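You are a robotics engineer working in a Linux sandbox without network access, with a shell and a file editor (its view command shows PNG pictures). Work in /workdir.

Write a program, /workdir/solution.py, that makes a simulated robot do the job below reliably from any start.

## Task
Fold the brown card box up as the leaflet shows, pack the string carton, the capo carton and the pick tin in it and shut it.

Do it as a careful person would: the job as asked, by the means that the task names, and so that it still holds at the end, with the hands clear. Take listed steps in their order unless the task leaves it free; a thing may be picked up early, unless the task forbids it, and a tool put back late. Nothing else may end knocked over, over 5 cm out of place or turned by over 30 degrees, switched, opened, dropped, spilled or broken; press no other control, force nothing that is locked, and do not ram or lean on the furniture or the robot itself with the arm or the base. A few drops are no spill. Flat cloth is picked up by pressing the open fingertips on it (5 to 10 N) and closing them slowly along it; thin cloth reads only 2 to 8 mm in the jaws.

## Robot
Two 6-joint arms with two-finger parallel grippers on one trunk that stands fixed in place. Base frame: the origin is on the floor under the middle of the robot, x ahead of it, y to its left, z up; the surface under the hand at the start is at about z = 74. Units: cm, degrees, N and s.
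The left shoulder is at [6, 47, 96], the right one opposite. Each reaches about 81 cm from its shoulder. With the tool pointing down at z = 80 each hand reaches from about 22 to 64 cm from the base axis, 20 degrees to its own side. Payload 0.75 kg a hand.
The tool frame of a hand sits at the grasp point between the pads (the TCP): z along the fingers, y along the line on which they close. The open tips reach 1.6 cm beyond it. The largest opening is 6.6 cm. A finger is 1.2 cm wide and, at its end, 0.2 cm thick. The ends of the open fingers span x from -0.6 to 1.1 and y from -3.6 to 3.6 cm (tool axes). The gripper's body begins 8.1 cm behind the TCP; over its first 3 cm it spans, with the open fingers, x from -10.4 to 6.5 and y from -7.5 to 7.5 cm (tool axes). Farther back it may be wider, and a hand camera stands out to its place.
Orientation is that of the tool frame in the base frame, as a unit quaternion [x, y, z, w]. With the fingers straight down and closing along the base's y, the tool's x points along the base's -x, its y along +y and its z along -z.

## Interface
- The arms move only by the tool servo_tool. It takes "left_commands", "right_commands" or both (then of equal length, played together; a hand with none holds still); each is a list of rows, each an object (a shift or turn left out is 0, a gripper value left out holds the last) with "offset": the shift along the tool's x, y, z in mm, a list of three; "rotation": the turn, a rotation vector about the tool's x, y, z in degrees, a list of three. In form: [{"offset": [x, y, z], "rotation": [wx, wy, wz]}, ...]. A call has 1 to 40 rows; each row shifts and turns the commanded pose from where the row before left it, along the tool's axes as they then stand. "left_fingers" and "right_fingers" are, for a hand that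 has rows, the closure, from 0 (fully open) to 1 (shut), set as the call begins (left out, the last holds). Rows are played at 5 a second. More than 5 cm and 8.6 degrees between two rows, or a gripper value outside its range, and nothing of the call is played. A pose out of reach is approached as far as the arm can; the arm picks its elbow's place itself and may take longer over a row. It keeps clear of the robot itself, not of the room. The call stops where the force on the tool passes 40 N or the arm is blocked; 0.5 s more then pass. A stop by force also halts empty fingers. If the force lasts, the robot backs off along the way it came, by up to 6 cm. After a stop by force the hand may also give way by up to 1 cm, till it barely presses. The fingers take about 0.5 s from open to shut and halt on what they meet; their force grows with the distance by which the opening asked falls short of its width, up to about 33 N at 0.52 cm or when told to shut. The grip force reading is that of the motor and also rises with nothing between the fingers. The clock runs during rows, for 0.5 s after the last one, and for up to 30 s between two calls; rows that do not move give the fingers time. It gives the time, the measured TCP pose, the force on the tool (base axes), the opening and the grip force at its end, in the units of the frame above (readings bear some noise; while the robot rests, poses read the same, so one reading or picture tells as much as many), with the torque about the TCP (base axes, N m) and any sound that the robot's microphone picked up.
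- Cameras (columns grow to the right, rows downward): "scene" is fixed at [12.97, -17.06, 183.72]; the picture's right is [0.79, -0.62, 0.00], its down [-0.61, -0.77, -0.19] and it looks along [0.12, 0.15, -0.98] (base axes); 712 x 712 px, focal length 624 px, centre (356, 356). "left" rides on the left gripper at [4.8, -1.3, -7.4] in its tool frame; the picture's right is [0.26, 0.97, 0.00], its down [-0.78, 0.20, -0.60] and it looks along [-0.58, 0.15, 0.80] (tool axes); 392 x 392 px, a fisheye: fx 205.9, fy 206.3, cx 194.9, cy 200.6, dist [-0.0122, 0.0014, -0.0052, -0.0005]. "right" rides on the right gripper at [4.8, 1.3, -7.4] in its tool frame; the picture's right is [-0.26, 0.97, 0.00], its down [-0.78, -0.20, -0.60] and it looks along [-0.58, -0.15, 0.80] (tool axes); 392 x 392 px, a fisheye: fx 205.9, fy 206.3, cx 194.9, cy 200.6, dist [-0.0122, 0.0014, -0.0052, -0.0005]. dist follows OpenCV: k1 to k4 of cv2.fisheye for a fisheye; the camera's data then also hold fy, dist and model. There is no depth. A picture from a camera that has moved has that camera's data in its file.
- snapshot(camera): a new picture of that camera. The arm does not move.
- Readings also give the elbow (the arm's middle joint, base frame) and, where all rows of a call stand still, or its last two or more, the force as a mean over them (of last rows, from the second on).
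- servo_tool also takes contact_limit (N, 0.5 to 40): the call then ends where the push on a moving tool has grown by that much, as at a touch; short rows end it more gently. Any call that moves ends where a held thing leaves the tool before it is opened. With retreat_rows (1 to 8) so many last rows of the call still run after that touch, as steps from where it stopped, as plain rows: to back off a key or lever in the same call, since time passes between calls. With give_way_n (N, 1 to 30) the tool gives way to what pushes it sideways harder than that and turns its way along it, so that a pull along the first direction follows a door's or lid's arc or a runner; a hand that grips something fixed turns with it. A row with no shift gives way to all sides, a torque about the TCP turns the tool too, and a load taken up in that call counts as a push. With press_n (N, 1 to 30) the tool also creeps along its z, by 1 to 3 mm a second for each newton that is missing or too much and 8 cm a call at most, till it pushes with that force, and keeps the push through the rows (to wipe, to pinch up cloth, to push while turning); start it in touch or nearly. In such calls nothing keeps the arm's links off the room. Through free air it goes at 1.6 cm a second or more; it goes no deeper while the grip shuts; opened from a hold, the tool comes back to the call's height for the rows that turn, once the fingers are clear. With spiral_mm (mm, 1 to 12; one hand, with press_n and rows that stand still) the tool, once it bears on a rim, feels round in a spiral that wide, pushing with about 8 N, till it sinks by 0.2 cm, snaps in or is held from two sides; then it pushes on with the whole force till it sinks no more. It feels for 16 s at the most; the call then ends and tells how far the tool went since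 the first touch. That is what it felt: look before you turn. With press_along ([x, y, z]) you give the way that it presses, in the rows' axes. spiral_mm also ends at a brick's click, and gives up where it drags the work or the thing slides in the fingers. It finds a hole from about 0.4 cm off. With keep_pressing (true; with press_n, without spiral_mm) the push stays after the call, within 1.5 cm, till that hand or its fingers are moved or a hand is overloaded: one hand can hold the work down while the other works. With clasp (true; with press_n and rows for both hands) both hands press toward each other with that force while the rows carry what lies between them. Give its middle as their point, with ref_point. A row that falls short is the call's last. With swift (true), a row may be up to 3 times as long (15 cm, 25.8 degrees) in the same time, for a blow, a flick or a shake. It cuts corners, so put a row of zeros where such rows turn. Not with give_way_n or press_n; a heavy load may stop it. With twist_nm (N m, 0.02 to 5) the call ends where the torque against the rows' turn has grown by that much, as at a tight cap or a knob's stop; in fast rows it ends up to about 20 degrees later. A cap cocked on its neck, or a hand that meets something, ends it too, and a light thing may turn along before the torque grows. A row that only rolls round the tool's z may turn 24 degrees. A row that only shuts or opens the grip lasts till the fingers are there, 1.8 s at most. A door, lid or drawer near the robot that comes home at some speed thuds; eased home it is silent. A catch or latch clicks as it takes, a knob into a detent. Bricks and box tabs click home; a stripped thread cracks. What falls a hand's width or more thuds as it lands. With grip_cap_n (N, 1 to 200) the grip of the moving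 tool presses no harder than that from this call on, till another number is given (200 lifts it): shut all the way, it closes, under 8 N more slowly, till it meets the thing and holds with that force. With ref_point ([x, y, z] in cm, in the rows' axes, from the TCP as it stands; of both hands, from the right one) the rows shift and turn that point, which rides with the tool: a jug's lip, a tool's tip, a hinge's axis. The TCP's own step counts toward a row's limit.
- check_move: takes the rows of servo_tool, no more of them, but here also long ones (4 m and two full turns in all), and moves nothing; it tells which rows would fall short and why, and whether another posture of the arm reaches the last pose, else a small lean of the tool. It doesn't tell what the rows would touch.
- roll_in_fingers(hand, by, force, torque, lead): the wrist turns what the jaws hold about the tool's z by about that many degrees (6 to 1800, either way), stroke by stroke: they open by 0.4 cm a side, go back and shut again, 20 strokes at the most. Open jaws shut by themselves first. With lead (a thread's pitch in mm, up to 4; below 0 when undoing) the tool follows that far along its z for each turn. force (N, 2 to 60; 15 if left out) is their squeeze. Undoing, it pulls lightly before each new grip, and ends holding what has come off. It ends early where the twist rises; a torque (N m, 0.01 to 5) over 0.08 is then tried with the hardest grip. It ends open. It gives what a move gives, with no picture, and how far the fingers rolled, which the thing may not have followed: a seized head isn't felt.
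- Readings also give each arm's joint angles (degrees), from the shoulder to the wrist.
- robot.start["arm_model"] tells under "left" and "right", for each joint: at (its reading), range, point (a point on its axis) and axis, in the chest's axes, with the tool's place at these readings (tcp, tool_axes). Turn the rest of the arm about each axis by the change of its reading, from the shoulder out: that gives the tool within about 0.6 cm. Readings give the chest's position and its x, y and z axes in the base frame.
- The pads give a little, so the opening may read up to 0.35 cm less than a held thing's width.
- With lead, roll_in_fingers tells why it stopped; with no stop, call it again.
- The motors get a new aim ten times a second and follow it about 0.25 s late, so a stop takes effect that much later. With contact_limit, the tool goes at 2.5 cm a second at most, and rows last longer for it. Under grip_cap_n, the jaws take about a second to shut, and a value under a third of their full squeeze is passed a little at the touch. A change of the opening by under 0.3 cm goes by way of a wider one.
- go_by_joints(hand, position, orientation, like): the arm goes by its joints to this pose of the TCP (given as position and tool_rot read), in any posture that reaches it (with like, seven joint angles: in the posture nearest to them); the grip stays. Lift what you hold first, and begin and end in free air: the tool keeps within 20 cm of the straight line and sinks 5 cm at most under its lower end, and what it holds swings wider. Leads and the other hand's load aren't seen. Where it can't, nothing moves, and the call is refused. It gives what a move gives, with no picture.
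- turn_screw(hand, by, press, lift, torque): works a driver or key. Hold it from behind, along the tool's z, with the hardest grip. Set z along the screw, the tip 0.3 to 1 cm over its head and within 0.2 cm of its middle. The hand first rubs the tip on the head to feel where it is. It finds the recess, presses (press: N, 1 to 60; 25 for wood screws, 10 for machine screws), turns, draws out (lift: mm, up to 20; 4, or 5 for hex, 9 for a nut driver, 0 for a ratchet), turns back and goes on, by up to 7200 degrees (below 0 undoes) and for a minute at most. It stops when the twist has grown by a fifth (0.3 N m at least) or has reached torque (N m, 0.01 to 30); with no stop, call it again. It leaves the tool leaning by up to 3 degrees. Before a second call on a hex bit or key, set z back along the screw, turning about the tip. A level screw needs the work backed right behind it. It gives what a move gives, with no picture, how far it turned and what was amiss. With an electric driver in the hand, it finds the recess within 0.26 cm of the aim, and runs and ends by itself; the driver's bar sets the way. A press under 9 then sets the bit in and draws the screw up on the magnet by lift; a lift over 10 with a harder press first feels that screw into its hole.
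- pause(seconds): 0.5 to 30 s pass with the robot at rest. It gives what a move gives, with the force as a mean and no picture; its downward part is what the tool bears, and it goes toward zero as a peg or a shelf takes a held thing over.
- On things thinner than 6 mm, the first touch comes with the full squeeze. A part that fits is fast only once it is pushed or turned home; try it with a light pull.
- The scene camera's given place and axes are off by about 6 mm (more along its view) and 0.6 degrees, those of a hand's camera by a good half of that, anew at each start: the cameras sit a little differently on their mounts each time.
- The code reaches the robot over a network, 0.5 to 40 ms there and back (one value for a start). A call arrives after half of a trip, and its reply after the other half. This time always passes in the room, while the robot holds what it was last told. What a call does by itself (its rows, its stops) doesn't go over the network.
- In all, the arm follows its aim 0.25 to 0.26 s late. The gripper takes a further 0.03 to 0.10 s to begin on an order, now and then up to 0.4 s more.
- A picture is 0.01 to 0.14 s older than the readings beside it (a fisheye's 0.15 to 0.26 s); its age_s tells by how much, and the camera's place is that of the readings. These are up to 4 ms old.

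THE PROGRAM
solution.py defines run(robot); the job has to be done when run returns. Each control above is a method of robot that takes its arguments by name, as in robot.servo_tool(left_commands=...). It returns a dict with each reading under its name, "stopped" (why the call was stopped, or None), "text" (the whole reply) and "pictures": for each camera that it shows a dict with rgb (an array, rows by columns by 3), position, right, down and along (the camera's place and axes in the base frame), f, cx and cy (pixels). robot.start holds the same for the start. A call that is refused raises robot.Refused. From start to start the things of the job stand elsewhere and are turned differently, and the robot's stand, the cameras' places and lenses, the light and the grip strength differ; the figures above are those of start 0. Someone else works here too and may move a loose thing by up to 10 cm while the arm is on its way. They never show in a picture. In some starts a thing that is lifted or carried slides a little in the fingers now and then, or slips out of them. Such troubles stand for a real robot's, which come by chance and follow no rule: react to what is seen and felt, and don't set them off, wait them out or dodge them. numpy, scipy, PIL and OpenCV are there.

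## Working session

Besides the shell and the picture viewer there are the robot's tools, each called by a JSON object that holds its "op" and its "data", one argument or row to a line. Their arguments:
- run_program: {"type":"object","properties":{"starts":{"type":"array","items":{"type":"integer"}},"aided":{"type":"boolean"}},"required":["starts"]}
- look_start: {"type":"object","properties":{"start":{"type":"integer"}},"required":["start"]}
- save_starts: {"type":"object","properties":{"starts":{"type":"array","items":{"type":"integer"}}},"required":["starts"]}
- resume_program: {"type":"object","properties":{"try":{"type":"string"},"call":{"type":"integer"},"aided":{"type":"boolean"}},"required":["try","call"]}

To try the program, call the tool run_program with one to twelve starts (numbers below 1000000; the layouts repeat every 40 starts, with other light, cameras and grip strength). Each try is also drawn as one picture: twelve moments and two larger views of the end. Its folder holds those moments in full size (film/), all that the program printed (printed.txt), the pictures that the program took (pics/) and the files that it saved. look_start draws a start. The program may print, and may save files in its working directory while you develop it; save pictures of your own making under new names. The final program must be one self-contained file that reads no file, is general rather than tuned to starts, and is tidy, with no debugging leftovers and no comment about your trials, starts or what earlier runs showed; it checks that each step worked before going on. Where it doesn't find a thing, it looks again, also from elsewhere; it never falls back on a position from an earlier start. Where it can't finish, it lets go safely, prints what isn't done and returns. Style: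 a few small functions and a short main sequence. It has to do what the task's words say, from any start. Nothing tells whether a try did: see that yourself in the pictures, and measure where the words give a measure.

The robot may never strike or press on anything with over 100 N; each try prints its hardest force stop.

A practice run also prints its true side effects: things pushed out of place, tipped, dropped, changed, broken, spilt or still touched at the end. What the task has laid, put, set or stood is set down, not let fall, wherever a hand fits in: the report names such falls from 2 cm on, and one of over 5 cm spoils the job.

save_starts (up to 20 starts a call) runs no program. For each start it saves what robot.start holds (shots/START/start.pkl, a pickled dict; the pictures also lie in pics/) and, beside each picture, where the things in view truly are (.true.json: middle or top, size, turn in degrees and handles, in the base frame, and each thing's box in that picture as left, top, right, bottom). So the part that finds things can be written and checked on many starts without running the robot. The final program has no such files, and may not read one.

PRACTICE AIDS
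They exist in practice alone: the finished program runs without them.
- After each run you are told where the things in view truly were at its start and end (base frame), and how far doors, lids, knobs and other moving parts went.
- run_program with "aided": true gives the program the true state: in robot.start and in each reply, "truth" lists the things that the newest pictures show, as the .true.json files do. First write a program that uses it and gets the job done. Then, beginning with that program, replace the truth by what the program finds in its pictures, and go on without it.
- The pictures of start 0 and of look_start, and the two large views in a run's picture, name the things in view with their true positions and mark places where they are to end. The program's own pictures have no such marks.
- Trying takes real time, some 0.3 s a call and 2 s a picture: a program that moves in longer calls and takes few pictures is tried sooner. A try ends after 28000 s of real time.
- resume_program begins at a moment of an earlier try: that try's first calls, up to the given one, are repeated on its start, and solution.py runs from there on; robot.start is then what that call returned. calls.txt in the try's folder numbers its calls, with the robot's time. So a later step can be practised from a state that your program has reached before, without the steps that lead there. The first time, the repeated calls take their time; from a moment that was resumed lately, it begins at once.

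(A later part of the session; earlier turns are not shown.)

```bash
cd /workdir && cat src/a_kin.py src/z_dev.py
```

```text
"""Folds a mailer box up from its flat blank, packs two cartons and a tin in it and shuts it. Units: cm, degrees, N."""
from contextlib import contextmanager, suppress

import cv2
import numpy as np
from scipy.optimize import least_squares
from scipy.spatial.transform import Rotation as Rot

TABLE = 74.0
CARD = 0.28
JAW = 3.3
TIP = np.array([0.5, 0.0, 1.6])
UP = np.array([0.0, 0.0, 1.0])
SIGN = {"left": 1.0, "right": -1.0}


class Snag(Exception):
    """A step went wrong and may be tried again."""


class Slip(Snag):
    """What the jaws held has left them."""


class Unfinished(Exception):
    """A step can't be done."""


def expect(condition, otherwise):
    if not condition:
        raise Snag(otherwise)


# ---------------------------------------------------------------- geometry

def cs(angle):
    return np.cos(np.radians(angle)), np.sin(np.radians(angle))


def turn(vector):
    return cv2.Rodrigues(np.radians(np.asarray(vector, float)))[0]


def rotvec(R):
    return Rot.from_matrix(R).as_rotvec(degrees=True)


def ry(angle):
    return turn([0, angle, 0])


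def rz(angle):
    return turn([0, 0, angle])


def heading(v):
    return np.degrees(np.arctan2(v[1], v[0]))


def unit(v):
    return v / (np.linalg.norm(v, axis=-1, keepdims=True) + 1e-12)


def dot(a, b):
    return np.sum(a * b, axis=-1)


def frame(R=np.eye(3), origin=(0, 0, 0)):
    T = np.eye(4)
    T[:3, :3], T[:3, 3] = R, origin
    return T


def apply(T, points):
    return np.asarray(points, float) @ T[:3, :3].T + T[:3, 3]


def shifted(T, v):
    return frame(T[:3, :3], T[:3, 3] + v)


def nudge(v):
    return frame(turn(v[:3]), v[3:])


def gap(A, B):
    return np.linalg.norm(A[:3, 3] - B[:3, 3]), np.linalg.norm(rotvec(B[:3, :3] @ A[:3, :3].T))


def near(A, B, distance, angle):
    return np.less(gap(A, B), (distance, angle)).all()


def slid(T, v):
    """The frame T moved along the table by (x, y, yaw)."""
    return frame(rz(v[2]) @ T[:3, :3], T[:3, 3] + [v[0], v[1], 0])


def slide(A, B):
    return np.array([*(B - A)[:2, 3], heading(B[:3, :3] @ A[0, :3])])


# ---------------------------------------------------------------- the arms

SAG = np.array([0, 0.13, 0.27, 0, 0, 0])
DRAG = np.array([0.22, 0.18, 0.3, 0.15, 0.17, 0.25])
DRAG_PER_LOAD = np.array([0, 0.075, 0.045, 0, 0, 0])
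GIVE = np.array([0.75, 0.26, 0.22, 1.0, 0.42, 1.3])


def shoulder(side):
    return np.array([6, 47 * SIGN[side], 96])


def forward(side, q):
    s = SIGN[side]
    base = rz(-s * q[0])
    R = base @ ry(q[1] + q[2]) @ rz(-s * q[3]) @ ry(q[4]) @ rz(-s * q[5])
    wrist = base @ (ry(q[1]) @ [6, 0, 30] + ry(q[1] + q[2]) @ [0, 0, 30])
    return frame(R, shoulder(side) + wrist + 20 * R[:, 2])


def inverse(side, T):
    s, w = SIGN[side], T[:3, 3] - 20 * T[:3, 2] - shoulder(side)
    d, upper = np.linalg.norm(w), np.hypot(6, 30)
    a = np.degrees(np.arccos(np.clip((upper ** 2 + d * d - 900) / (2 * upper * d), -1, 1)))
    b = np.degrees(np.arccos(np.clip((900 + d * d - upper ** 2) / (60 * d), -1, 1)))
    lean = heading([w[2], np.hypot(w[0], w[1])])
    q2 = lean - a - heading([30, 6])
    M = (rz(heading(w)) @ ry(lean + b)).T @ T[:3, :3]
    return np.array([-s * heading(w), q2, lean + b - q2, -s * heading(M[:, 2]),
                     np.degrees(np.arccos(np.clip(M[2, 2], -1, 1))), -s * heading([-M[2, 0], M[2, 1]])])


def jacobian(side, q):
    T, moved = forward(side, q), [forward(side, q + step) for step in 0.01 * np.eye(6)]
    return np.array([[*(U - T)[:3, 3], *rotvec(U[:3, :3] @ T[:3, :3].T)] for U in moved]).T / 0.01


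def load(side, q):
    upper, fore = (ry(q[1]) @ [6, 0, 30])[0], 30 * cs(q[1] + q[2])[1]
    outer = 6.4 * (rz(SIGN[side] * q[0]) @ forward(side, q)[:3, 2])[0] + 1.15 * fore
    return np.array([0, outer + 2 * upper, outer, 0, 0, 0]) / 10


def attitude(side, T):
    """The tool's tilt from upright and its turn about the vertical, within the wrist's range."""
    tilt = unit(np.cross(-UP, T[:3, 2])) * np.degrees(np.arccos(np.clip(-T[2, 2], -1, 1)))
    return np.array([*tilt[:2], SIGN[side] * ((SIGN[side] * heading(turn(-tilt) @ T[:3, 0]) + 35) % 360 - 35)])


def between(side, A, B, u):
    a = (1 - u) * attitude(side, A) + u * attitude(side, B)
    return frame(turn([*a[:2], 0]) @ rz(a[2]) @ turn([180, 0, 0]), (1 - u) * A[:3, 3] + u * B[:3, 3])


def hand(B, point, facing=(1, 0), lean=(0, 0), finger=(0, 0)):
    """The tool's pose that puts the fingertips' middle, or the tip that is `finger` off it, at a point of frame B."""
    M = B[:3, :3] @ turn([-lean[1], lean[0], 0])
    x, z = M @ [*facing, 0], -M[:, 2]
    R = np.column_stack([x, np.cross(z, x), z])
    return frame(R, apply(B, point) - M @ [*finger, 0] - R @ TIP)


def read_pose(reading, side):
    return frame(Rot.from_quat(reading[side + "_tool_rot"]).as_matrix(), reading[side + "_position"])


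def camera_pose(cam):
    axes = np.column_stack([cam["right"], cam["down"], cam["along"]])
    return frame(Rot.from_matrix(axes).as_matrix(), cam["position"])


class Arm:
    """Turns true poses and wanted pushes into rows, allowing for the joints' offsets, sag, friction and give."""

    def __init__(self, side, reading):
        self.side, self.offset, self.shift = side, np.zeros(6), np.zeros(3)
        self.mount = self.drawn_mount = np.linalg.inv(read_pose(reading, side)) @ camera_pose(reading["pictures"][side])
        self.read(reading)
        self.restart()

    def read(self, reading):
        self.joints = inverse(self.side, read_pose(reading, self.side))
        self.width, self.squeeze = reading[self.side + "_gripper_width"], reading[self.side + "_finger_force"]

    @property
    def pose(self):
        return self.true_pose(self.joints)

    def true_pose(self, q):
        return shifted(forward(self.side, q + self.offset), self.shift)

    def joints_for(self, T):
        return inverse(self.side, shifted(T, -self.shift)) - self.offset

    def own(self, x, y, z, facing=180, lean=(0, 0)):
        """A pose given for the left arm, mirrored for the right."""
        return hand(frame(np.diag([1, SIGN[self.side], 1])), (x, y, z), cs(facing), lean)

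    @property
    def home(self):
        return self.own(30, 27, 98)

    def restart(self):
        self.way, self.trim, self.push = np.zeros(6), np.zeros(6), np.zeros(3)
        self.lead = -SAG * load(self.side, self.joints)
        self.guess_command()

    def guess_command(self):
        self.command, self.guessed = forward(self.side, self.joints + self.lead), True
        self.stay()

    def stay(self):
        self.aim, self.goal = self.pose, self.joints

    def step(self, aim, push):
        q = self.joints_for(aim)
        self.way = np.clip(self.way + (q - self.goal) / 0.1, -1, 1)
        self.aim, self.goal, self.push = aim, q, push
        weight, J = load(self.side, q), jacobian(self.side, q)
        torque = 0.573 * J[:3].T @ push + J[3:].T @ np.cross(aim[:3, :3] @ TIP, push) / 100
        self.lead = (DRAG + DRAG_PER_LOAD * np.abs(weight)) * self.way - SAG * weight + GIVE * torque + self.trim
        D = np.linalg.inv(self.command) @ forward(self.side, q + self.lead)
        v = np.r_[rotvec(D[:3, :3]), D[:3, 3]]
        v /= max(1, np.linalg.norm(v[:3]) / 8.4, np.linalg.norm(v[3:]) / 4.9)
        self.command = self.command @ nudge(v)
        return {"offset": list(10 * v[3:]), "rotation": list(v[:3])}


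class Rig:
    """Both arms and the three cameras."""

    def __init__(self, robot):
        self.robot, self.heard, self.pictures = robot, "", {}
        self.arms = [Arm(side, robot.start) for side in SIGN]
        self.scene_pose = camera_pose(robot.start["pictures"]["scene"])

    def take(self, reading):
        self.heard, self.pictures = self.heard + reading["text"], {}
        for arm in self.arms:
            arm.read(reading)

    def picture(self, arm=None):
        name = arm.side if arm else "scene"
        if name not in self.pictures:
            cam = self.robot.snapshot(camera=name)["pictures"][name]
            self.pictures[name] = Picture(cam, arm.pose @ arm.mount if arm else self.scene_pose)
        return self.pictures[name]

    def play(self, rows, **options):
        fell_short = False
        for i in range(0, max(map(len, rows.values())), 40):
            reading = self.robot.servo_tool(**{arm.side + "_commands": r[i:i + 40] for arm, r in rows.items()}, **options)
            self.take(reading)
            if reading["stopped"]:
                self.resume(rows)
                raise (Slip if "left the tool" in reading["stopped"] else Snag)(reading["stopped"])
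            fell_short = fell_short or "out of reach" in reading["text"]
        if fell_short:
            close = all(near(arm.pose, arm.aim, 1, 4) for arm in rows)
            for arm in rows:
                arm.guess_command()
            expect(close, "a pose is out of reach")

    def resume(self, stopped):
        """A stop makes both arms stay where they are; one that was holding something down takes its push up again."""
        for arm in self.arms:
            aim, push = arm.aim, arm.push
            arm.restart()
            if arm not in stopped and push.any():
                self.move({arm: [(aim, push)]})

    def move(self, paths, pace=3.0, wait=0.0, jaws=None, **options):
        """Plays each arm's poses, or (pose, push) pairs, in step. pace: cm a row; wait: s; jaws: each arm's opening."""
        paths = {arm: [w if isinstance(w, tuple) else (w, np.zeros(3)) for w in path] for arm, path in paths.items()}
        rows = {arm: [] for arm in paths}
        for i in range(max(map(len, paths.values()))):
            legs = {arm: (arm.aim, arm.push, *path[min(i, len(path) - 1)]) for arm, path in paths.items()}
            n = 1 + int(max(max(gap(A, B)[0] / pace, np.linalg.norm(G - F) / 4,
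                                np.linalg.norm(attitude(arm.side, A) - attitude(arm.side, B)) / min(6.5, 5 * pace))
                            for arm, (A, F, B, G) in legs.items()))
            for arm, (A, F, B, G) in legs.items():
                rows[arm] += [arm.step(between(arm.side, A, B, j / n), F + (G - F) * j / n) for j in range(1, n + 1)]
        for arm, width in (jaws or {}).items():
            options[arm.side + "_fingers"] = float(np.clip(1 - width / (2 * JAW), 0, 1))
        self.play({arm: r + [{}] * round(5 * wait) for arm, r in rows.items()}, **options)

    def grip(self, arm, width, force=20, wait=1.0):
        self.move({arm: [(arm.aim, arm.push)]}, wait=wait, jaws={arm: width}, grip_cap_n=force)

    def travel(self, goals, height=8, **options):
        """Goes to each arm's goal with the fingertips at least so high over the table on the way."""
        def over(T):
            return shifted(T, max(0, TABLE + height + JAW * abs(T[2, 1]) - apply(T, TIP)[2]) * UP)
        self.move({arm: [over(arm.aim), over(T), T] for arm, T in goals.items()}, **options)

    def swing(self, arm, aim):
        """Goes by the joints, after which the robot's commanded pose is known exactly."""
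        q = arm.joints_for(aim)
        command = forward(arm.side, q - SAG * load(arm.side, q))
        self.take(self.robot.go_by_joints(hand=arm.side, position=list(command[:3, 3]),
                                          orientation=list(Rot.from_matrix(command[:3, :3]).as_quat())))
        arm.restart()
        arm.command, arm.aim, arm.goal, arm.guessed = command, aim, q, False

    def settle(self, arm, within=0.12):
        for _ in range(3):
            if near(arm.pose, arm.aim, within, 5 * within):
                break
            arm.trim = arm.trim + np.clip(0.8 * (arm.goal - arm.joints), -1, 1)
            arm.goal = arm.joints
            self.play({arm: [arm.step(arm.aim, arm.push), {}]})

    def press(self, goals, force):
        self.move({arm: [(T, -3 * UP)] for arm, T in goals.items()}, pace=0.4, wait=0.2)
        for arm in goals:
            arm.stay()
        self.move({arm: [(arm.aim, -force * UP)] for arm in goals})

    def rise(self, *arms, by=2):
        for arm in arms:
            arm.stay()
        self.move({arm: [shifted(arm.aim, min(by, 2) * UP), shifted(arm.aim, by * UP)] for arm in arms}, pace=1.5)


# ================= development harness =================
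import pickle, sys, time, traceback
np.set_printoptions(precision=2, suppress=True, linewidth=220)
def log(*a, f='log.txt'):
    with open(f, 'a') as h: print(*a, file=h)
def brief(*a): log(*a); log(*a, f='brief.txt')
NAMES = {'right side':'near side','left side':'far side','right front ear':'near front ear','left front ear':'far front ear','right back ear':'near back ear','left back ear':'far back ear','front wall':'front','wall top':'top','inner wall':'inner','back wall':'back','lid':'lid','lid flap':'flap','right lid wing':'near wing','left lid wing':'far wing'}
def abbr(k): return ''.join(w[0] for w in k.split()) if ' ' in k else k
class Spy:
    def __init__(s, robot):
        s.robot, s.n, s.Refused, s.start, s.ang, s.things, s.last, s.box, s.t = robot, 0, robot.Refused, robot.start, {}, {}, {}, None, 0
        s.note(robot.start)
    def note(s, r):
        s.r = r; s.t = r.get('t', s.t)
        for t in r.get('truth', []):
            s.things[t['name']] = t
            if t['name'] == 'brown card box': s.box = (*t['centre'][:2], t['yaw'] % 360, t['tilt'])
        for t in r.get('truth', []):
            k = NAMES.get(t['name'][15:])
            if k and s.box:
                if not 90 < s.box[2] < 270: k = k.replace('near', 'X').replace('far', 'near').replace('X', 'far')
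                s.ang[k] = t['now']
    def __getattr__(s, name):
        def call(**k):
            s.n += 1
            try: r = getattr(s.robot, name)(**k)
            except s.Refused as e: brief('  ! refused', s.n, name, str(e)[:200]); raise
            s.note(r)
            for l in r['text'].split('\n'):
                if any(w in l for w in ('stopped', 'reach', 'sound', 'hear', 'click', 'clear', 'left the')): brief('  !', s.n, l[:200])
            return r
        return call
    def news(s):
        d = {abbr(k): round(v) for k, v in s.ang.items() if abs(v - s.last.get(k, 0)) > 1}
        s.last.update({k: v for k, v in s.ang.items() if abbr(k) in d})
        o = ' '.join(f'{k}={v}' for k, v in d.items())
        if s.box and s.box != s.last.get('box'): o += ' box(%.1f,%.1f,%.0f,%.0f)' % s.box; s.last['box'] = s.box
        for k in ('string carton', 'capo carton', 'pick tin'):
            t = s.things.get(k)
            if t and np.linalg.norm(np.array(t['centre']) - s.last.get(k, 0)) > 0.3:
                s.last[k] = np.array(t['centre']); o += f" {k[:4]}{s.last[k]}y{t['yaw']:.0f}" + (f"t{t['tilt']:.0f}" if t.get('tilt') else '')
        return o
def caller():
    fs = [f for f in traceback.extract_stack()[:-2] if f.name not in ('play', 'move', 'travel', 'grip', '<lambda>', 'logged_look', 'confirm')]
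    return f'{fs[-1].name}:{fs[-1].lineno}'
_play = Rig.play
def play(job, rows, **o):
    try: _play(job, rows, **o)
    finally:
        S = job.robot; B = job.box.pose; out = f'{S.n} {caller()} '
        for a in rows:
            T = np.linalg.inv(B) @ a.pose
            tips = [apply(T, TIP + [0, e * a.width / 2, 0]) for e in ((1, -1) if a.width > 1 else (0,))]
            out += f"{a.side[0].upper()}{''.join(map(str, tips))} e{B[:3,:3].T @ (a.pose - a.aim)[:3,3]} F{(B[:3,:3].T @ S.r[a.side + '_wrist_force']).round().astype(int)} w{a.width:.2f}/{a.squeeze:.0f} "
        log(out.replace('  ', ' ').replace('[ ', '[').replace(' ]', ']'), S.news())
Rig.play = play
_picture = Rig.picture
def picture(job, arm=None):
    p = _picture(job, arm)
    if not hasattr(p, 'n'): p.n = job.robot.n; p.name = arm.side if arm else 'scene'; POSES[p.n] = (p.name, p.pose, job.box.pose, dict(job.box.angles), dict(job.robot.ang)); pickle.dump(POSES, open('poses.pkl', 'wb'))
    return p
POSES = {}
Rig.picture = picture
_look, _locate_box, _locate = look, locate_box, Item.locate
def locate_box(box, pictures, hinges):
    box.count = _locate_box(box, pictures, hinges); return box.count
def logged_look(job, arm, states=({},)):
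    before = job.box.pose; t0 = time.process_time()
    try: _look(job, arm, states)
    finally:
        S, B = job.robot, job.box.pose
        err = np.array([B[0,3]-S.box[0], B[1,3]-S.box[1], (heading(B[:,1])-90-S.box[2]+180)%360-180]) if S.box else ''
        (brief if states[0] else log)(f'{S.n} LOOK {caller()} n={job.box.count} moved{slide(before, B)} err{err}', *(f'{abbr(k)} {job.box.angles[k]:.1f}/{S.ang.get(k, -1):.1f}' for k in states[0]), f'cpu{time.process_time()-t0:.1f}', S.news())
look = logged_look
def locate(item, picture):
    ok = _locate(item, picture); t = SPY[0].things.get(item.name)
    log(f'{picture.n} locate {item.name} {picture.name} {ok}', *((item.place, round(heading(item.pose[:,0])), 'err', item.place[:2] - t['centre'][:2] if t else '', round((heading(item.pose[:,0]) - t['yaw'] + 90) % 180 - 90) if t else '') if ok else ()))
    return ok
Item.locate = locate
_back_off = back_off
def back_off(job):
    e = sys.exc_info(); brief('  SNAG', job.robot.n, repr(e[1])[:150], [f'{f.name}:{f.lineno}' for f in traceback.extract_tb(e[2])[1:4]])
    job.snags += 1
    if job.snags > MAX_SNAGS: raise Unfinished('dev: too many snags')
    _back_off(job)
SPY = []
def run(robot):
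    if STATE: robot.start['pictures'] = {k: dict(position=[0,0,0], right=[1,0,0], down=[0,1,0], along=[0,0,1]) for k in (*SIGN, 'scene')}
    S = Spy(robot); SPY.append(S); job = Job(S); job.snags = 0; first = 0
    if STATE:
        for a, d in zip(job.arms, STATE['arms']): a.__dict__.update(d); a.read(robot.start)
        job.box.pose, job.box.angles, job.scene_pose, first, S.n, S.box = STATE['pose'], STATE['angles'], STATE['scene'], STATE['next'], STATE['n'], S.box or STATE['box']
        S.ang = {**STATE['ang'], **S.ang}
        for it, p in zip(job.goods, STATE['goods']): it.pose = p
        job.lead, job.rear = job.arms if STATE['lead'] == 'left' else job.arms[::-1]
        if FIRST is not None: first = FIRST; job.box.angles.update({k: v for k, v in S.ang.items() if abs(v - job.box.angles[k]) > 8})
    t0 = time.time()
    try:
        for i, step in list(enumerate(plan(job)))[first:LAST + 1]:
            log(f'--- {i}', step[0].__name__, *[getattr(a, 'name', a) for a in step[1:]])
            attempt(job, *step)
            pickle.dump(dict(arms=[a.__dict__ for a in job.arms], pose=job.box.pose, angles=job.box.angles, scene=job.scene_pose, next=i + 1, n=S.n, ang=S.ang, box=S.box, goods=[it.pose for it in job.goods], lead=job.lead.side), open(f'mark{i}.pkl', 'wb'))
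            brief(f'DONE {i}', step[0].__name__, *[getattr(a, 'name', a) for a in step[1:]], f'call {S.n} t{S.t:.0f} real{time.time()-t0:.0f}')
            if i == 0: brief(*(f'{a.offset} {a.shift}' for a in job.arms))
    except Unfinished as e:
        brief('UNFINISHED', e)
    S.snapshot(camera='scene')
    brief('END', ' '.join(f'{abbr(k)}={v:.0f}' for k, v in S.ang.items() if abs(v) > 0.5))
```

```bash
cd /workdir && sed -n 1,400p src/c_job.py
```

```text
# ---------------------------------------------------------------- keeping track

STATIONS = {"close": (34.7, 3, 174), "middle": (38.7, 1.8, 174), "turned": (38, 0.5, 186)}


class Job(Rig):
    """The rig and what it knows of the things. lead is the arm at the box's front, rear the one at its lid."""

    def __init__(self, robot):
        super().__init__(robot)
        self.box, self.goods = Thing(blank_panels(), CARD, brown), goods()
        self.lead, self.rear = self.arms

    def station(self, name):
        x, y, yaw = STATIONS[name]
        return frame(np.diag([1, SIGN[self.lead.side], 1])) @ frame(rz(yaw), (x, y, TABLE + CARD / 2))

    def other(self, arm):
        return self.rear if arm is self.lead else self.lead

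    def at(self, x, y, z, lean=0, facing=(1, 0), finger=0):
        """A pose in the box's frame; the hand leans toward the lid."""
        return hand(self.box.pose, (x, y, z), facing, (0, lean), (0, finger))

    def withdraw(self, **options):
        away = {arm: arm.home for arm in self.arms if not near(arm.aim, arm.home, 1, 3)}
        if away:
            self.travel(away, pace=4, **options)
        for arm in self.arms:
            if arm.guessed:
                self.swing(arm, arm.home)


def locate_box(box, pictures, hinges):
    """Tries the box's known place, and wherever else in its surroundings a picture seems to show it."""
    pose, angles = box.pose, box.angles
    best = (fit_thing(box, pictures, hinges), box.pose, box.angles)
    for picture in pictures:
        box.pose, box.angles = pose, angles
        search(box, picture, 13, range(-30, 31, 3))
        if not near(box.pose, best[1], 1.2, 4):
            count = fit_thing(box, pictures, hinges)
            if count > 1.2 * best[0]:
                best = (count, box.pose, box.angles)
    count, box.pose, box.angles = best
    return count


def look(job, arm, states=({},)):
    """Finds the box anew, and takes over the hinge angles, of those offered, that the pictures bear out best."""
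    def score(state):
        box.angles = {**seen, **state}
        return support(box, pictures)
    box, pictures = job.box, [job.picture(), job.picture(arm)]
    pose, angles = box.pose, box.angles
    hinges = [name for name, angle in angles.items() if angle or name in states[0]]
    for _ in range(3):
        before = box.pose
        count, seen = locate_box(box, pictures, hinges), box.angles
        if states[0]:
            box.angles = {**seen, **max(states, key=score)}
            count = fit_thing(box, pictures, hinges)
        if not states[0] or near(box.pose, before, 1, 3):
            break
    if count < 60:
        box.pose, box.angles = pose, angles
        raise Snag("the box isn't seen")
    box.angles = {**angles, **{name: box.angles[name] for name in states[0]}}


def confirm(job, arm):
    """Refines the box's place just before a hand touches it."""
    pose = job.box.pose
    look(job, arm)
    expect(near(job.box.pose, pose, 1.5, 5), "the box has moved")


def span(arm, point):
    return np.linalg.norm((point - shoulder(arm.side))[:2])


def strain(arm, point):
    """How far a point lies outside the part of the table on which the arm works well upright."""
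    return max(0, 31 - point[0], 25 - span(arm, point), span(arm, point) - 55)


def easiest(arm, poses, rows):
    spots = [(x, y, CARD / 2) for y in rows for x in (3, 0, 6, -3, -6)]
    return min(spots, key=lambda spot: sum(strain(arm, apply(T, spot)) for T in poses))


# ---------------------------------------------------------------- calibrating on the flat blank

VIEWS = [(31, 12, 92, 180, (0, 0)), (36, 24, 86, 110, (0, 0)), (38, 12, 88, 70, (0, 25)), (42, 12, 90, 10, (10, 0)),
         (36, -2, 90, 100, (0, 25)), (36, -4, 90, 250, (0, 10)), (38, 8, 88, 200, (0, -22)), (32, 4, 86, 170, (-15, 15))]


def find_blank(job):
    box = job.box
    for arm in (None, *job.arms):
        box.pose, picture = job.station("middle"), job.picture(arm)
        search(box, picture, 26, range(0, 360, 3))
        if len(fit_camera(box, picture)[0]) > 120:
            box.pose = box.pose @ np.diag([-np.sign(box.pose[0, 0]), 1, 1, 1])
            job.lead, job.rear = job.arms if box.pose[1, 1] < 0 else job.arms[::-1]
            return
    raise Snag("the flat box isn't seen")


def gather_views(job, arm):
    box, known, views = job.box, job.box.pose, []
    for view in VIEWS:
        job.move({arm: [arm.own(*view)]}, pace=4.5, wait=0.4)
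        picture = job.picture(arm)
        search(box, picture, 6, range(-9, 10, 3))
        picture.pose, box.pose = known @ np.linalg.inv(box.pose) @ picture.pose, known
        views.append((arm.joints, picture, fit_camera(box, picture)))
    job.withdraw()
    return [view for view in views if len(view[2][0]) >= 100]


def gather_touches(job, arm):
    touches = []
    for row in (-17, -5, 5) if arm is job.lead else (5, 17, 27):
        spot = easiest(arm, [job.box.pose], [row])
        if strain(arm, apply(job.box.pose, spot)) < 1:
            job.travel({arm: job.at(*spot[:2], 1.5)}, height=4, jaws={arm: 0})
            job.move({arm: [(job.at(*spot[:2], -0.15), -4 * UP)]}, pace=0.5, wait=0.2)
            touches.append(arm.joints)
    job.withdraw()
    return touches


def solve_arms(box, pose, views, touches):
    """Fits each arm's joint offsets, shoulder and camera mount, and the blank's place, to views of it and touches on it."""
    def errors(v):
        box.pose, out = slid(pose, v), [v[:3]]
        for arm, w in zip(views, v[3:].reshape(-1, 15)):
            arm.offset, arm.shift, arm.mount = w[:6], w[6:9], arm.drawn_mount @ nudge(w[9:])
            for q, picture, edges in views[arm]:
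                picture.pose = arm.true_pose(q) @ arm.mount
                out.append(misfit(picture, box, edges) / 4)
            out.append([(apply(arm.true_pose(q), TIP)[2] - TABLE - CARD) / 0.04 for q in touches.get(arm, ())])
            out.append(w / np.repeat([2.5, 2.5, 0.3, 0.5, 0.5], 3))
        return np.concatenate(out)
    errors(least_squares(errors, np.zeros(3 + 15 * len(views)), loss="soft_l1", xtol=1e-4, ftol=1e-5).x)
    for arm in views:
        arm.aim = arm.true_pose(arm.goal)


def aim_scene_camera(job, picture):
    fit_camera(job.box, picture)
    job.scene_pose = picture.pose


def calibrate(job):
    """Learns where the hands and the cameras truly are."""
    for arm in job.arms:
        job.swing(arm, arm.home)
    find_blank(job)
    box, pose, scene = job.box, job.box.pose, job.picture()
    aim_scene_camera(job, scene)
    views = {arm: gather_views(job, arm) for arm in job.arms}
    locate_box(box, [job.picture()], ())
    expect(near(box.pose, pose, 0.3, 1), "the box was moved")
    expect(min(map(len, views.values())) >= 4, "the hands' cameras don't see the box well")
    solve_arms(box, pose, views, {})
    solve_arms(box, pose, views, {arm: gather_touches(job, arm) for arm in job.arms})
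    aim_scene_camera(job, scene)


# ---------------------------------------------------------------- moving things about

def drag(job, paths, force):
    """Slides pressed fingertips along their paths, with what lies under them. The one that goes farther presses harder."""
    ways = {arm: apply(path[-1], TIP) - apply(arm.aim, TIP) for arm, path in paths.items()}
    longest = max(map(np.linalg.norm, ways.values()))
    pushes = {arm: force * (0.3 + 0.7 * np.linalg.norm(way) / longest) * (0.45 * unit(way) - UP) for arm, way in ways.items()}
    job.move({arm: [(T, pushes[arm]) for T in (arm.aim, *path)] for arm, path in paths.items()}, pace=0.7)


def slide_box(job, goal):
    box = job.box
    pins = {arm: job.at(*easiest(arm, (box.pose, goal), rows))
            for arm, rows in ((job.lead, [-4.5]), (job.rear, [26, 22, 17]))}
    job.travel({arm: shifted(T, UP) for arm, T in pins.items()}, jaws=dict.fromkeys(pins, 0))
    confirm(job, job.lead)
    job.press(pins, 6)
    for _ in range(3):
        moves = [slid(box.pose, u / 5 * slide(box.pose, goal)) @ np.linalg.inv(box.pose) for u in range(1, 6)]
        drag(job, {arm: [M @ arm.aim for M in moves] for arm in pins}, 13)
        box.pose = goal
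        look(job, job.lead)
        if near(box.pose, goal, 0.5, 1.5) or not near(box.pose, goal, 2, 6):
            break
    job.rise(*pins)


def shift_box(job, station):
    """Slides the box under two fingertips to where both hands reach the next fold."""
    job.withdraw()
    look(job, job.lead)
    for _ in range(4):
        if near(job.box.pose, job.station(station), 1.0, 2.5):
            return job.withdraw()
        slide_box(job, job.station(station))
    raise Snag("the box can't be slid into reach")


LOOKOUTS = [(30, 27, 98), (32, 46, 96), (44, 34, 96), (36, 12, 98)]


def find(job, item):
    """Looks for a thing from one place after another; gives the arm that is nearer to it."""
    for view in LOOKOUTS:
        if not all(near(arm.aim, arm.own(*view), 1, 3) for arm in job.arms):
            job.travel({arm: arm.own(*view) for arm in job.arms}, jaws=dict.fromkeys(job.arms, 2 * JAW))
        if any(item.locate(job.picture(arm)) for arm in (None, *job.arms)):
            return min(job.arms, key=lambda arm: span(arm, item.place))
    raise Snag(f"the {item.name} isn't seen")


def tug(job, arm, item):
    """Draws a thing that lies too far off or too close in to where the hand can stand upright over it."""
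    places = grid(np.arange(33, 60), np.arange(-45, 46), TABLE + item.half).reshape(-1, 3)
    goal = min((p for p in places if 28 < span(arm, p) < 52), key=lambda p: np.linalg.norm(p - item.place))
    lean = 28 * unit(goal - item.place)[:2]
    job.travel({arm: hand(frame(), item.place + 6 * UP, (-1, 0), lean)}, jaws={arm: 2 * JAW})
    item.locate(job.picture(arm))
    T = hand(frame(), item.place + item.half * UP, (-1, 0), lean)
    job.move({arm: [shifted(T, UP)]}, wait=0.6, jaws={arm: 0})
    job.press({arm: T}, 5)
    drag(job, {arm: [shifted(arm.aim, goal - item.place)]}, 5)
    job.rise(arm)
    item.pose = frame(item.pose[:3, :3], goal)


GRIP_HEIGHT = 0.5


def grasp(arm, item):
    yaw = 180 if item.round else (heading(item.pose[:, 0]) - 90) % 180 + 90
    return hand(frame(), (*item.place[:2], TABLE + GRIP_HEIGHT), cs(yaw))


def pick(job, arm, item):
    if span(arm, item.place) > 57 or span(arm, item.place) < 23 or item.place[0] < 28:
        tug(job, arm, item)
    job.travel({arm: shifted(grasp(arm, item), 8 * UP)}, jaws={arm: 2 * JAW}, wait=0.2)
    expect(item.locate(job.picture(arm)), f"the {item.name} isn't under the hand")
    job.travel({arm: shifted(grasp(arm, item), 2.5 * UP)}, height=6)
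    job.settle(arm)
    job.move({arm: [grasp(arm, item)]}, pace=1.2)
    job.grip(arm, 0, 18, wait=1.2)
    expect(held(arm, item), f"the {item.name} isn't in the hand")


def held(arm, item):
    return abs(arm.width - item.width + 0.25) < 0.5


def put(job, arm, item, T, height):
    job.travel({arm: shifted(T, (height - 1) * UP)}, height=height)
    job.settle(arm, 0.3)
    job.move({arm: [T]}, pace=1.0, wait=0.4)
    expect(held(arm, item), f"the {item.name} slipped from the hand")
    expect(near(arm.pose, T, 1, 5), f"something is in the way of the {item.name}")
    job.settle(arm, 0.3)
    job.grip(arm, arm.width + 0.9, wait=0.6)
    job.rise(arm, by=9)


@contextmanager
def carrying(job, arm, item):
    """Picks a thing up, and puts it back if what follows goes wrong."""
    pick(job, arm, item)
    try:
        yield
    except Snag:
        if held(arm, item):
            put(job, arm, item, grasp(arm, item), 7.5)
        raise


def clearance(job, points):
    """How far these points stay from what the blank and the hand at its front will sweep."""
    start, first, middle = job.box.pose, job.station("close"), job.station("middle")
    poses = [slid(start, u * slide(start, first)) for u in np.linspace(0, 1, 6)] + [middle, job.station("turned")]
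    areas = [apply(T, job.box.rim) for T in poses] + [apply(middle, grid([-9, -1], [-37, -20], 0).reshape(-1, 3))]
    hulls = [cv2.convexHull(np.float32(area[:, :2])) for area in areas]
    return min(-cv2.pointPolygonTest(hull, tuple(point[:2]), True) for hull in hulls for point in points)


def free_place(job, arm, item):
    def cost(place):
        crowd = sum(max(0, 10 - np.linalg.norm((place - other.place)[:2])) for other in job.goods if other is not item)
        tight = max(0, 2.5 - clearance(job, place + item.rim[::4]))
        return np.linalg.norm(place - item.place) + 20 * (crowd + tight + strain(arm, place))
    return min((np.array([x, y * SIGN[arm.side], TABLE + item.half])
                for x in range(33, 58, 2) for y in (33, 37, 41, 45) if x < 48 or y > 40), key=cost)


def make_room(job):
    """Sets aside whatever lies where the box will be folded."""
    look(job, job.lead)
    arms = [find(job, item) for item in job.goods]
    for arm, item in zip(arms, job.goods):
        if clearance(job, apply(item.pose, item.rim[::4])) < 1.5:
            job.withdraw()
            with carrying(job, arm, item):
                place = free_place(job, arm, item)
                put(job, arm, item, hand(frame(), (*place[:2], TABLE + GRIP_HEIGHT), (-1, 0)), 3.5)
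            item.pose = frame(origin=place)


def inside(box, point):
    return (np.abs(apply(np.linalg.inv(box.pose), point)[:2]) < (9.5, 8)).all()


def pack(job, item):
    """Lays a thing in the box. One that has slipped into it is taken up again, if the fingers have room."""
    def spot(z):
        end = 1 if arm is job.rear else -1
        return job.at(item.spot[0], 0.3 + end * item.spot[1], z, 0, (0, end))
    shift_box(job, "turned")
    box, arm = job.box, find(job, item)
    if inside(box, item.place) and not all(inside(box, apply(grasp(arm, item), (0, y, 0))) for y in (-5.2, 5.2)):
        return
    with carrying(job, arm, item):
        job.travel({arm: spot(7)}, height=7, wait=0.2)
        look(job, arm)
        put(job, arm, item, spot(CARD / 2 + GRIP_HEIGHT), 7)
    expect(any(inside(box, place) for place in item.patches(job.picture(arm))), f"the {item.name} isn't in the box")


# ---------------------------------------------------------------- folding

def crease(box, name):
    """A frame on a flat panel's crease, with x pointing out along the panel, and the panel's length."""
    _, point, axis, outline = box.parts[name]
    H = frame(rz(heading(axis) + 90), (*point, 0))
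    return box.pose @ H, ((np.array(outline) - point) @ H[:2, 0]).max()


def stance(arm, H, u, h, roll=0, finger=0, tilt=0):
    """The jaws across the crease H, with the point `finger` out from their middle at (u, h), rolled inward."""
    way = np.sign(H[:2, 1] @ [-1, SIGN[arm.side]])
    return hand(H, (u, 0, h), (0, way), (-roll, way * tilt), (finger, 0))


def hold(job, arm, spot, lean, force=18, facing=(1, 0)):
    """Pins the card down with shut fingertips."""
    T = job.at(*spot, lean, facing)
    job.travel({arm: shifted(T, UP)}, jaws={arm: 0})
    job.settle(arm, 0.25)
    job.press({arm: T}, force)


def pinch_rim(job, arm, name):
    """Pinches a flat panel between its rim and a fingertip pressed on the card behind its crease; gives the opening."""
    H, length = crease(job.box, name)
    job.travel({arm: stance(arm, H, length / 2, 7)}, jaws={arm: 2 * JAW}, wait=0.2)
    confirm(job, arm)
    (H, length), width = crease(job.box, name), min(length + 1.5, 6.55)
    T = stance(arm, H, length + 0.55 - width, CARD / 2, -np.degrees(0.2 / width), -width / 2)
    job.move({arm: [shifted(T, 0.8 * UP)]}, pace=1.5, jaws={arm: width})
    job.settle(arm)
    job.press({arm: T}, 8)
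    job.grip(arm, width - 1, 14)
    arm.stay()
    return width - 1


def prise(job, arm, name):
    """Rolls the pinched panel up about the pressed fingertip, so that it stays lifted enough for a finger."""
    def rolled(*rolls):
        return [(stance(arm, H, u, h, roll, -half), -19 * UP - 5 * H[:3, 0]) for roll in rolls]
    for _ in range(3):
        width = pinch_rim(job, arm, name)
        H, half = crease(job.box, name)[0], arm.width / 2
        u, _, h = apply(np.linalg.inv(H) @ arm.pose, TIP) + [-half, 0, 0.08]
        job.move({arm: rolled(-3.5)}, wait=0.2)
        with suppress(Slip):
            job.move({arm: rolled(-3.5, -3.5, -3.5, 0, 6, 12, 18)}, pace=0.8, jaws={arm: width - 0.55}, grip_cap_n=14)
            job.move({arm: rolled(18, 25, 31, 37)}, pace=0.8, wait=3, jaws={arm: width - 1.2}, grip_cap_n=14)
        held = arm.squeeze > 2
        job.move({arm: [(arm.aim, -3 * UP)]}, jaws={arm: arm.width + 0.6})
        job.rise(arm, by=4)
        job.box.angles[name] = 18 if held else 8
        if held:
            return
    raise Snag(f"the {name} can't be lifted")


def push_over(job, arm, name, angle, tilt):
    """Pushes a lifted panel round its crease with the outer finger and holds it there till the card has set."""
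    def at(a, back=0, force=0.028):
        (c, s), r = cs(a), length - 1.1
```

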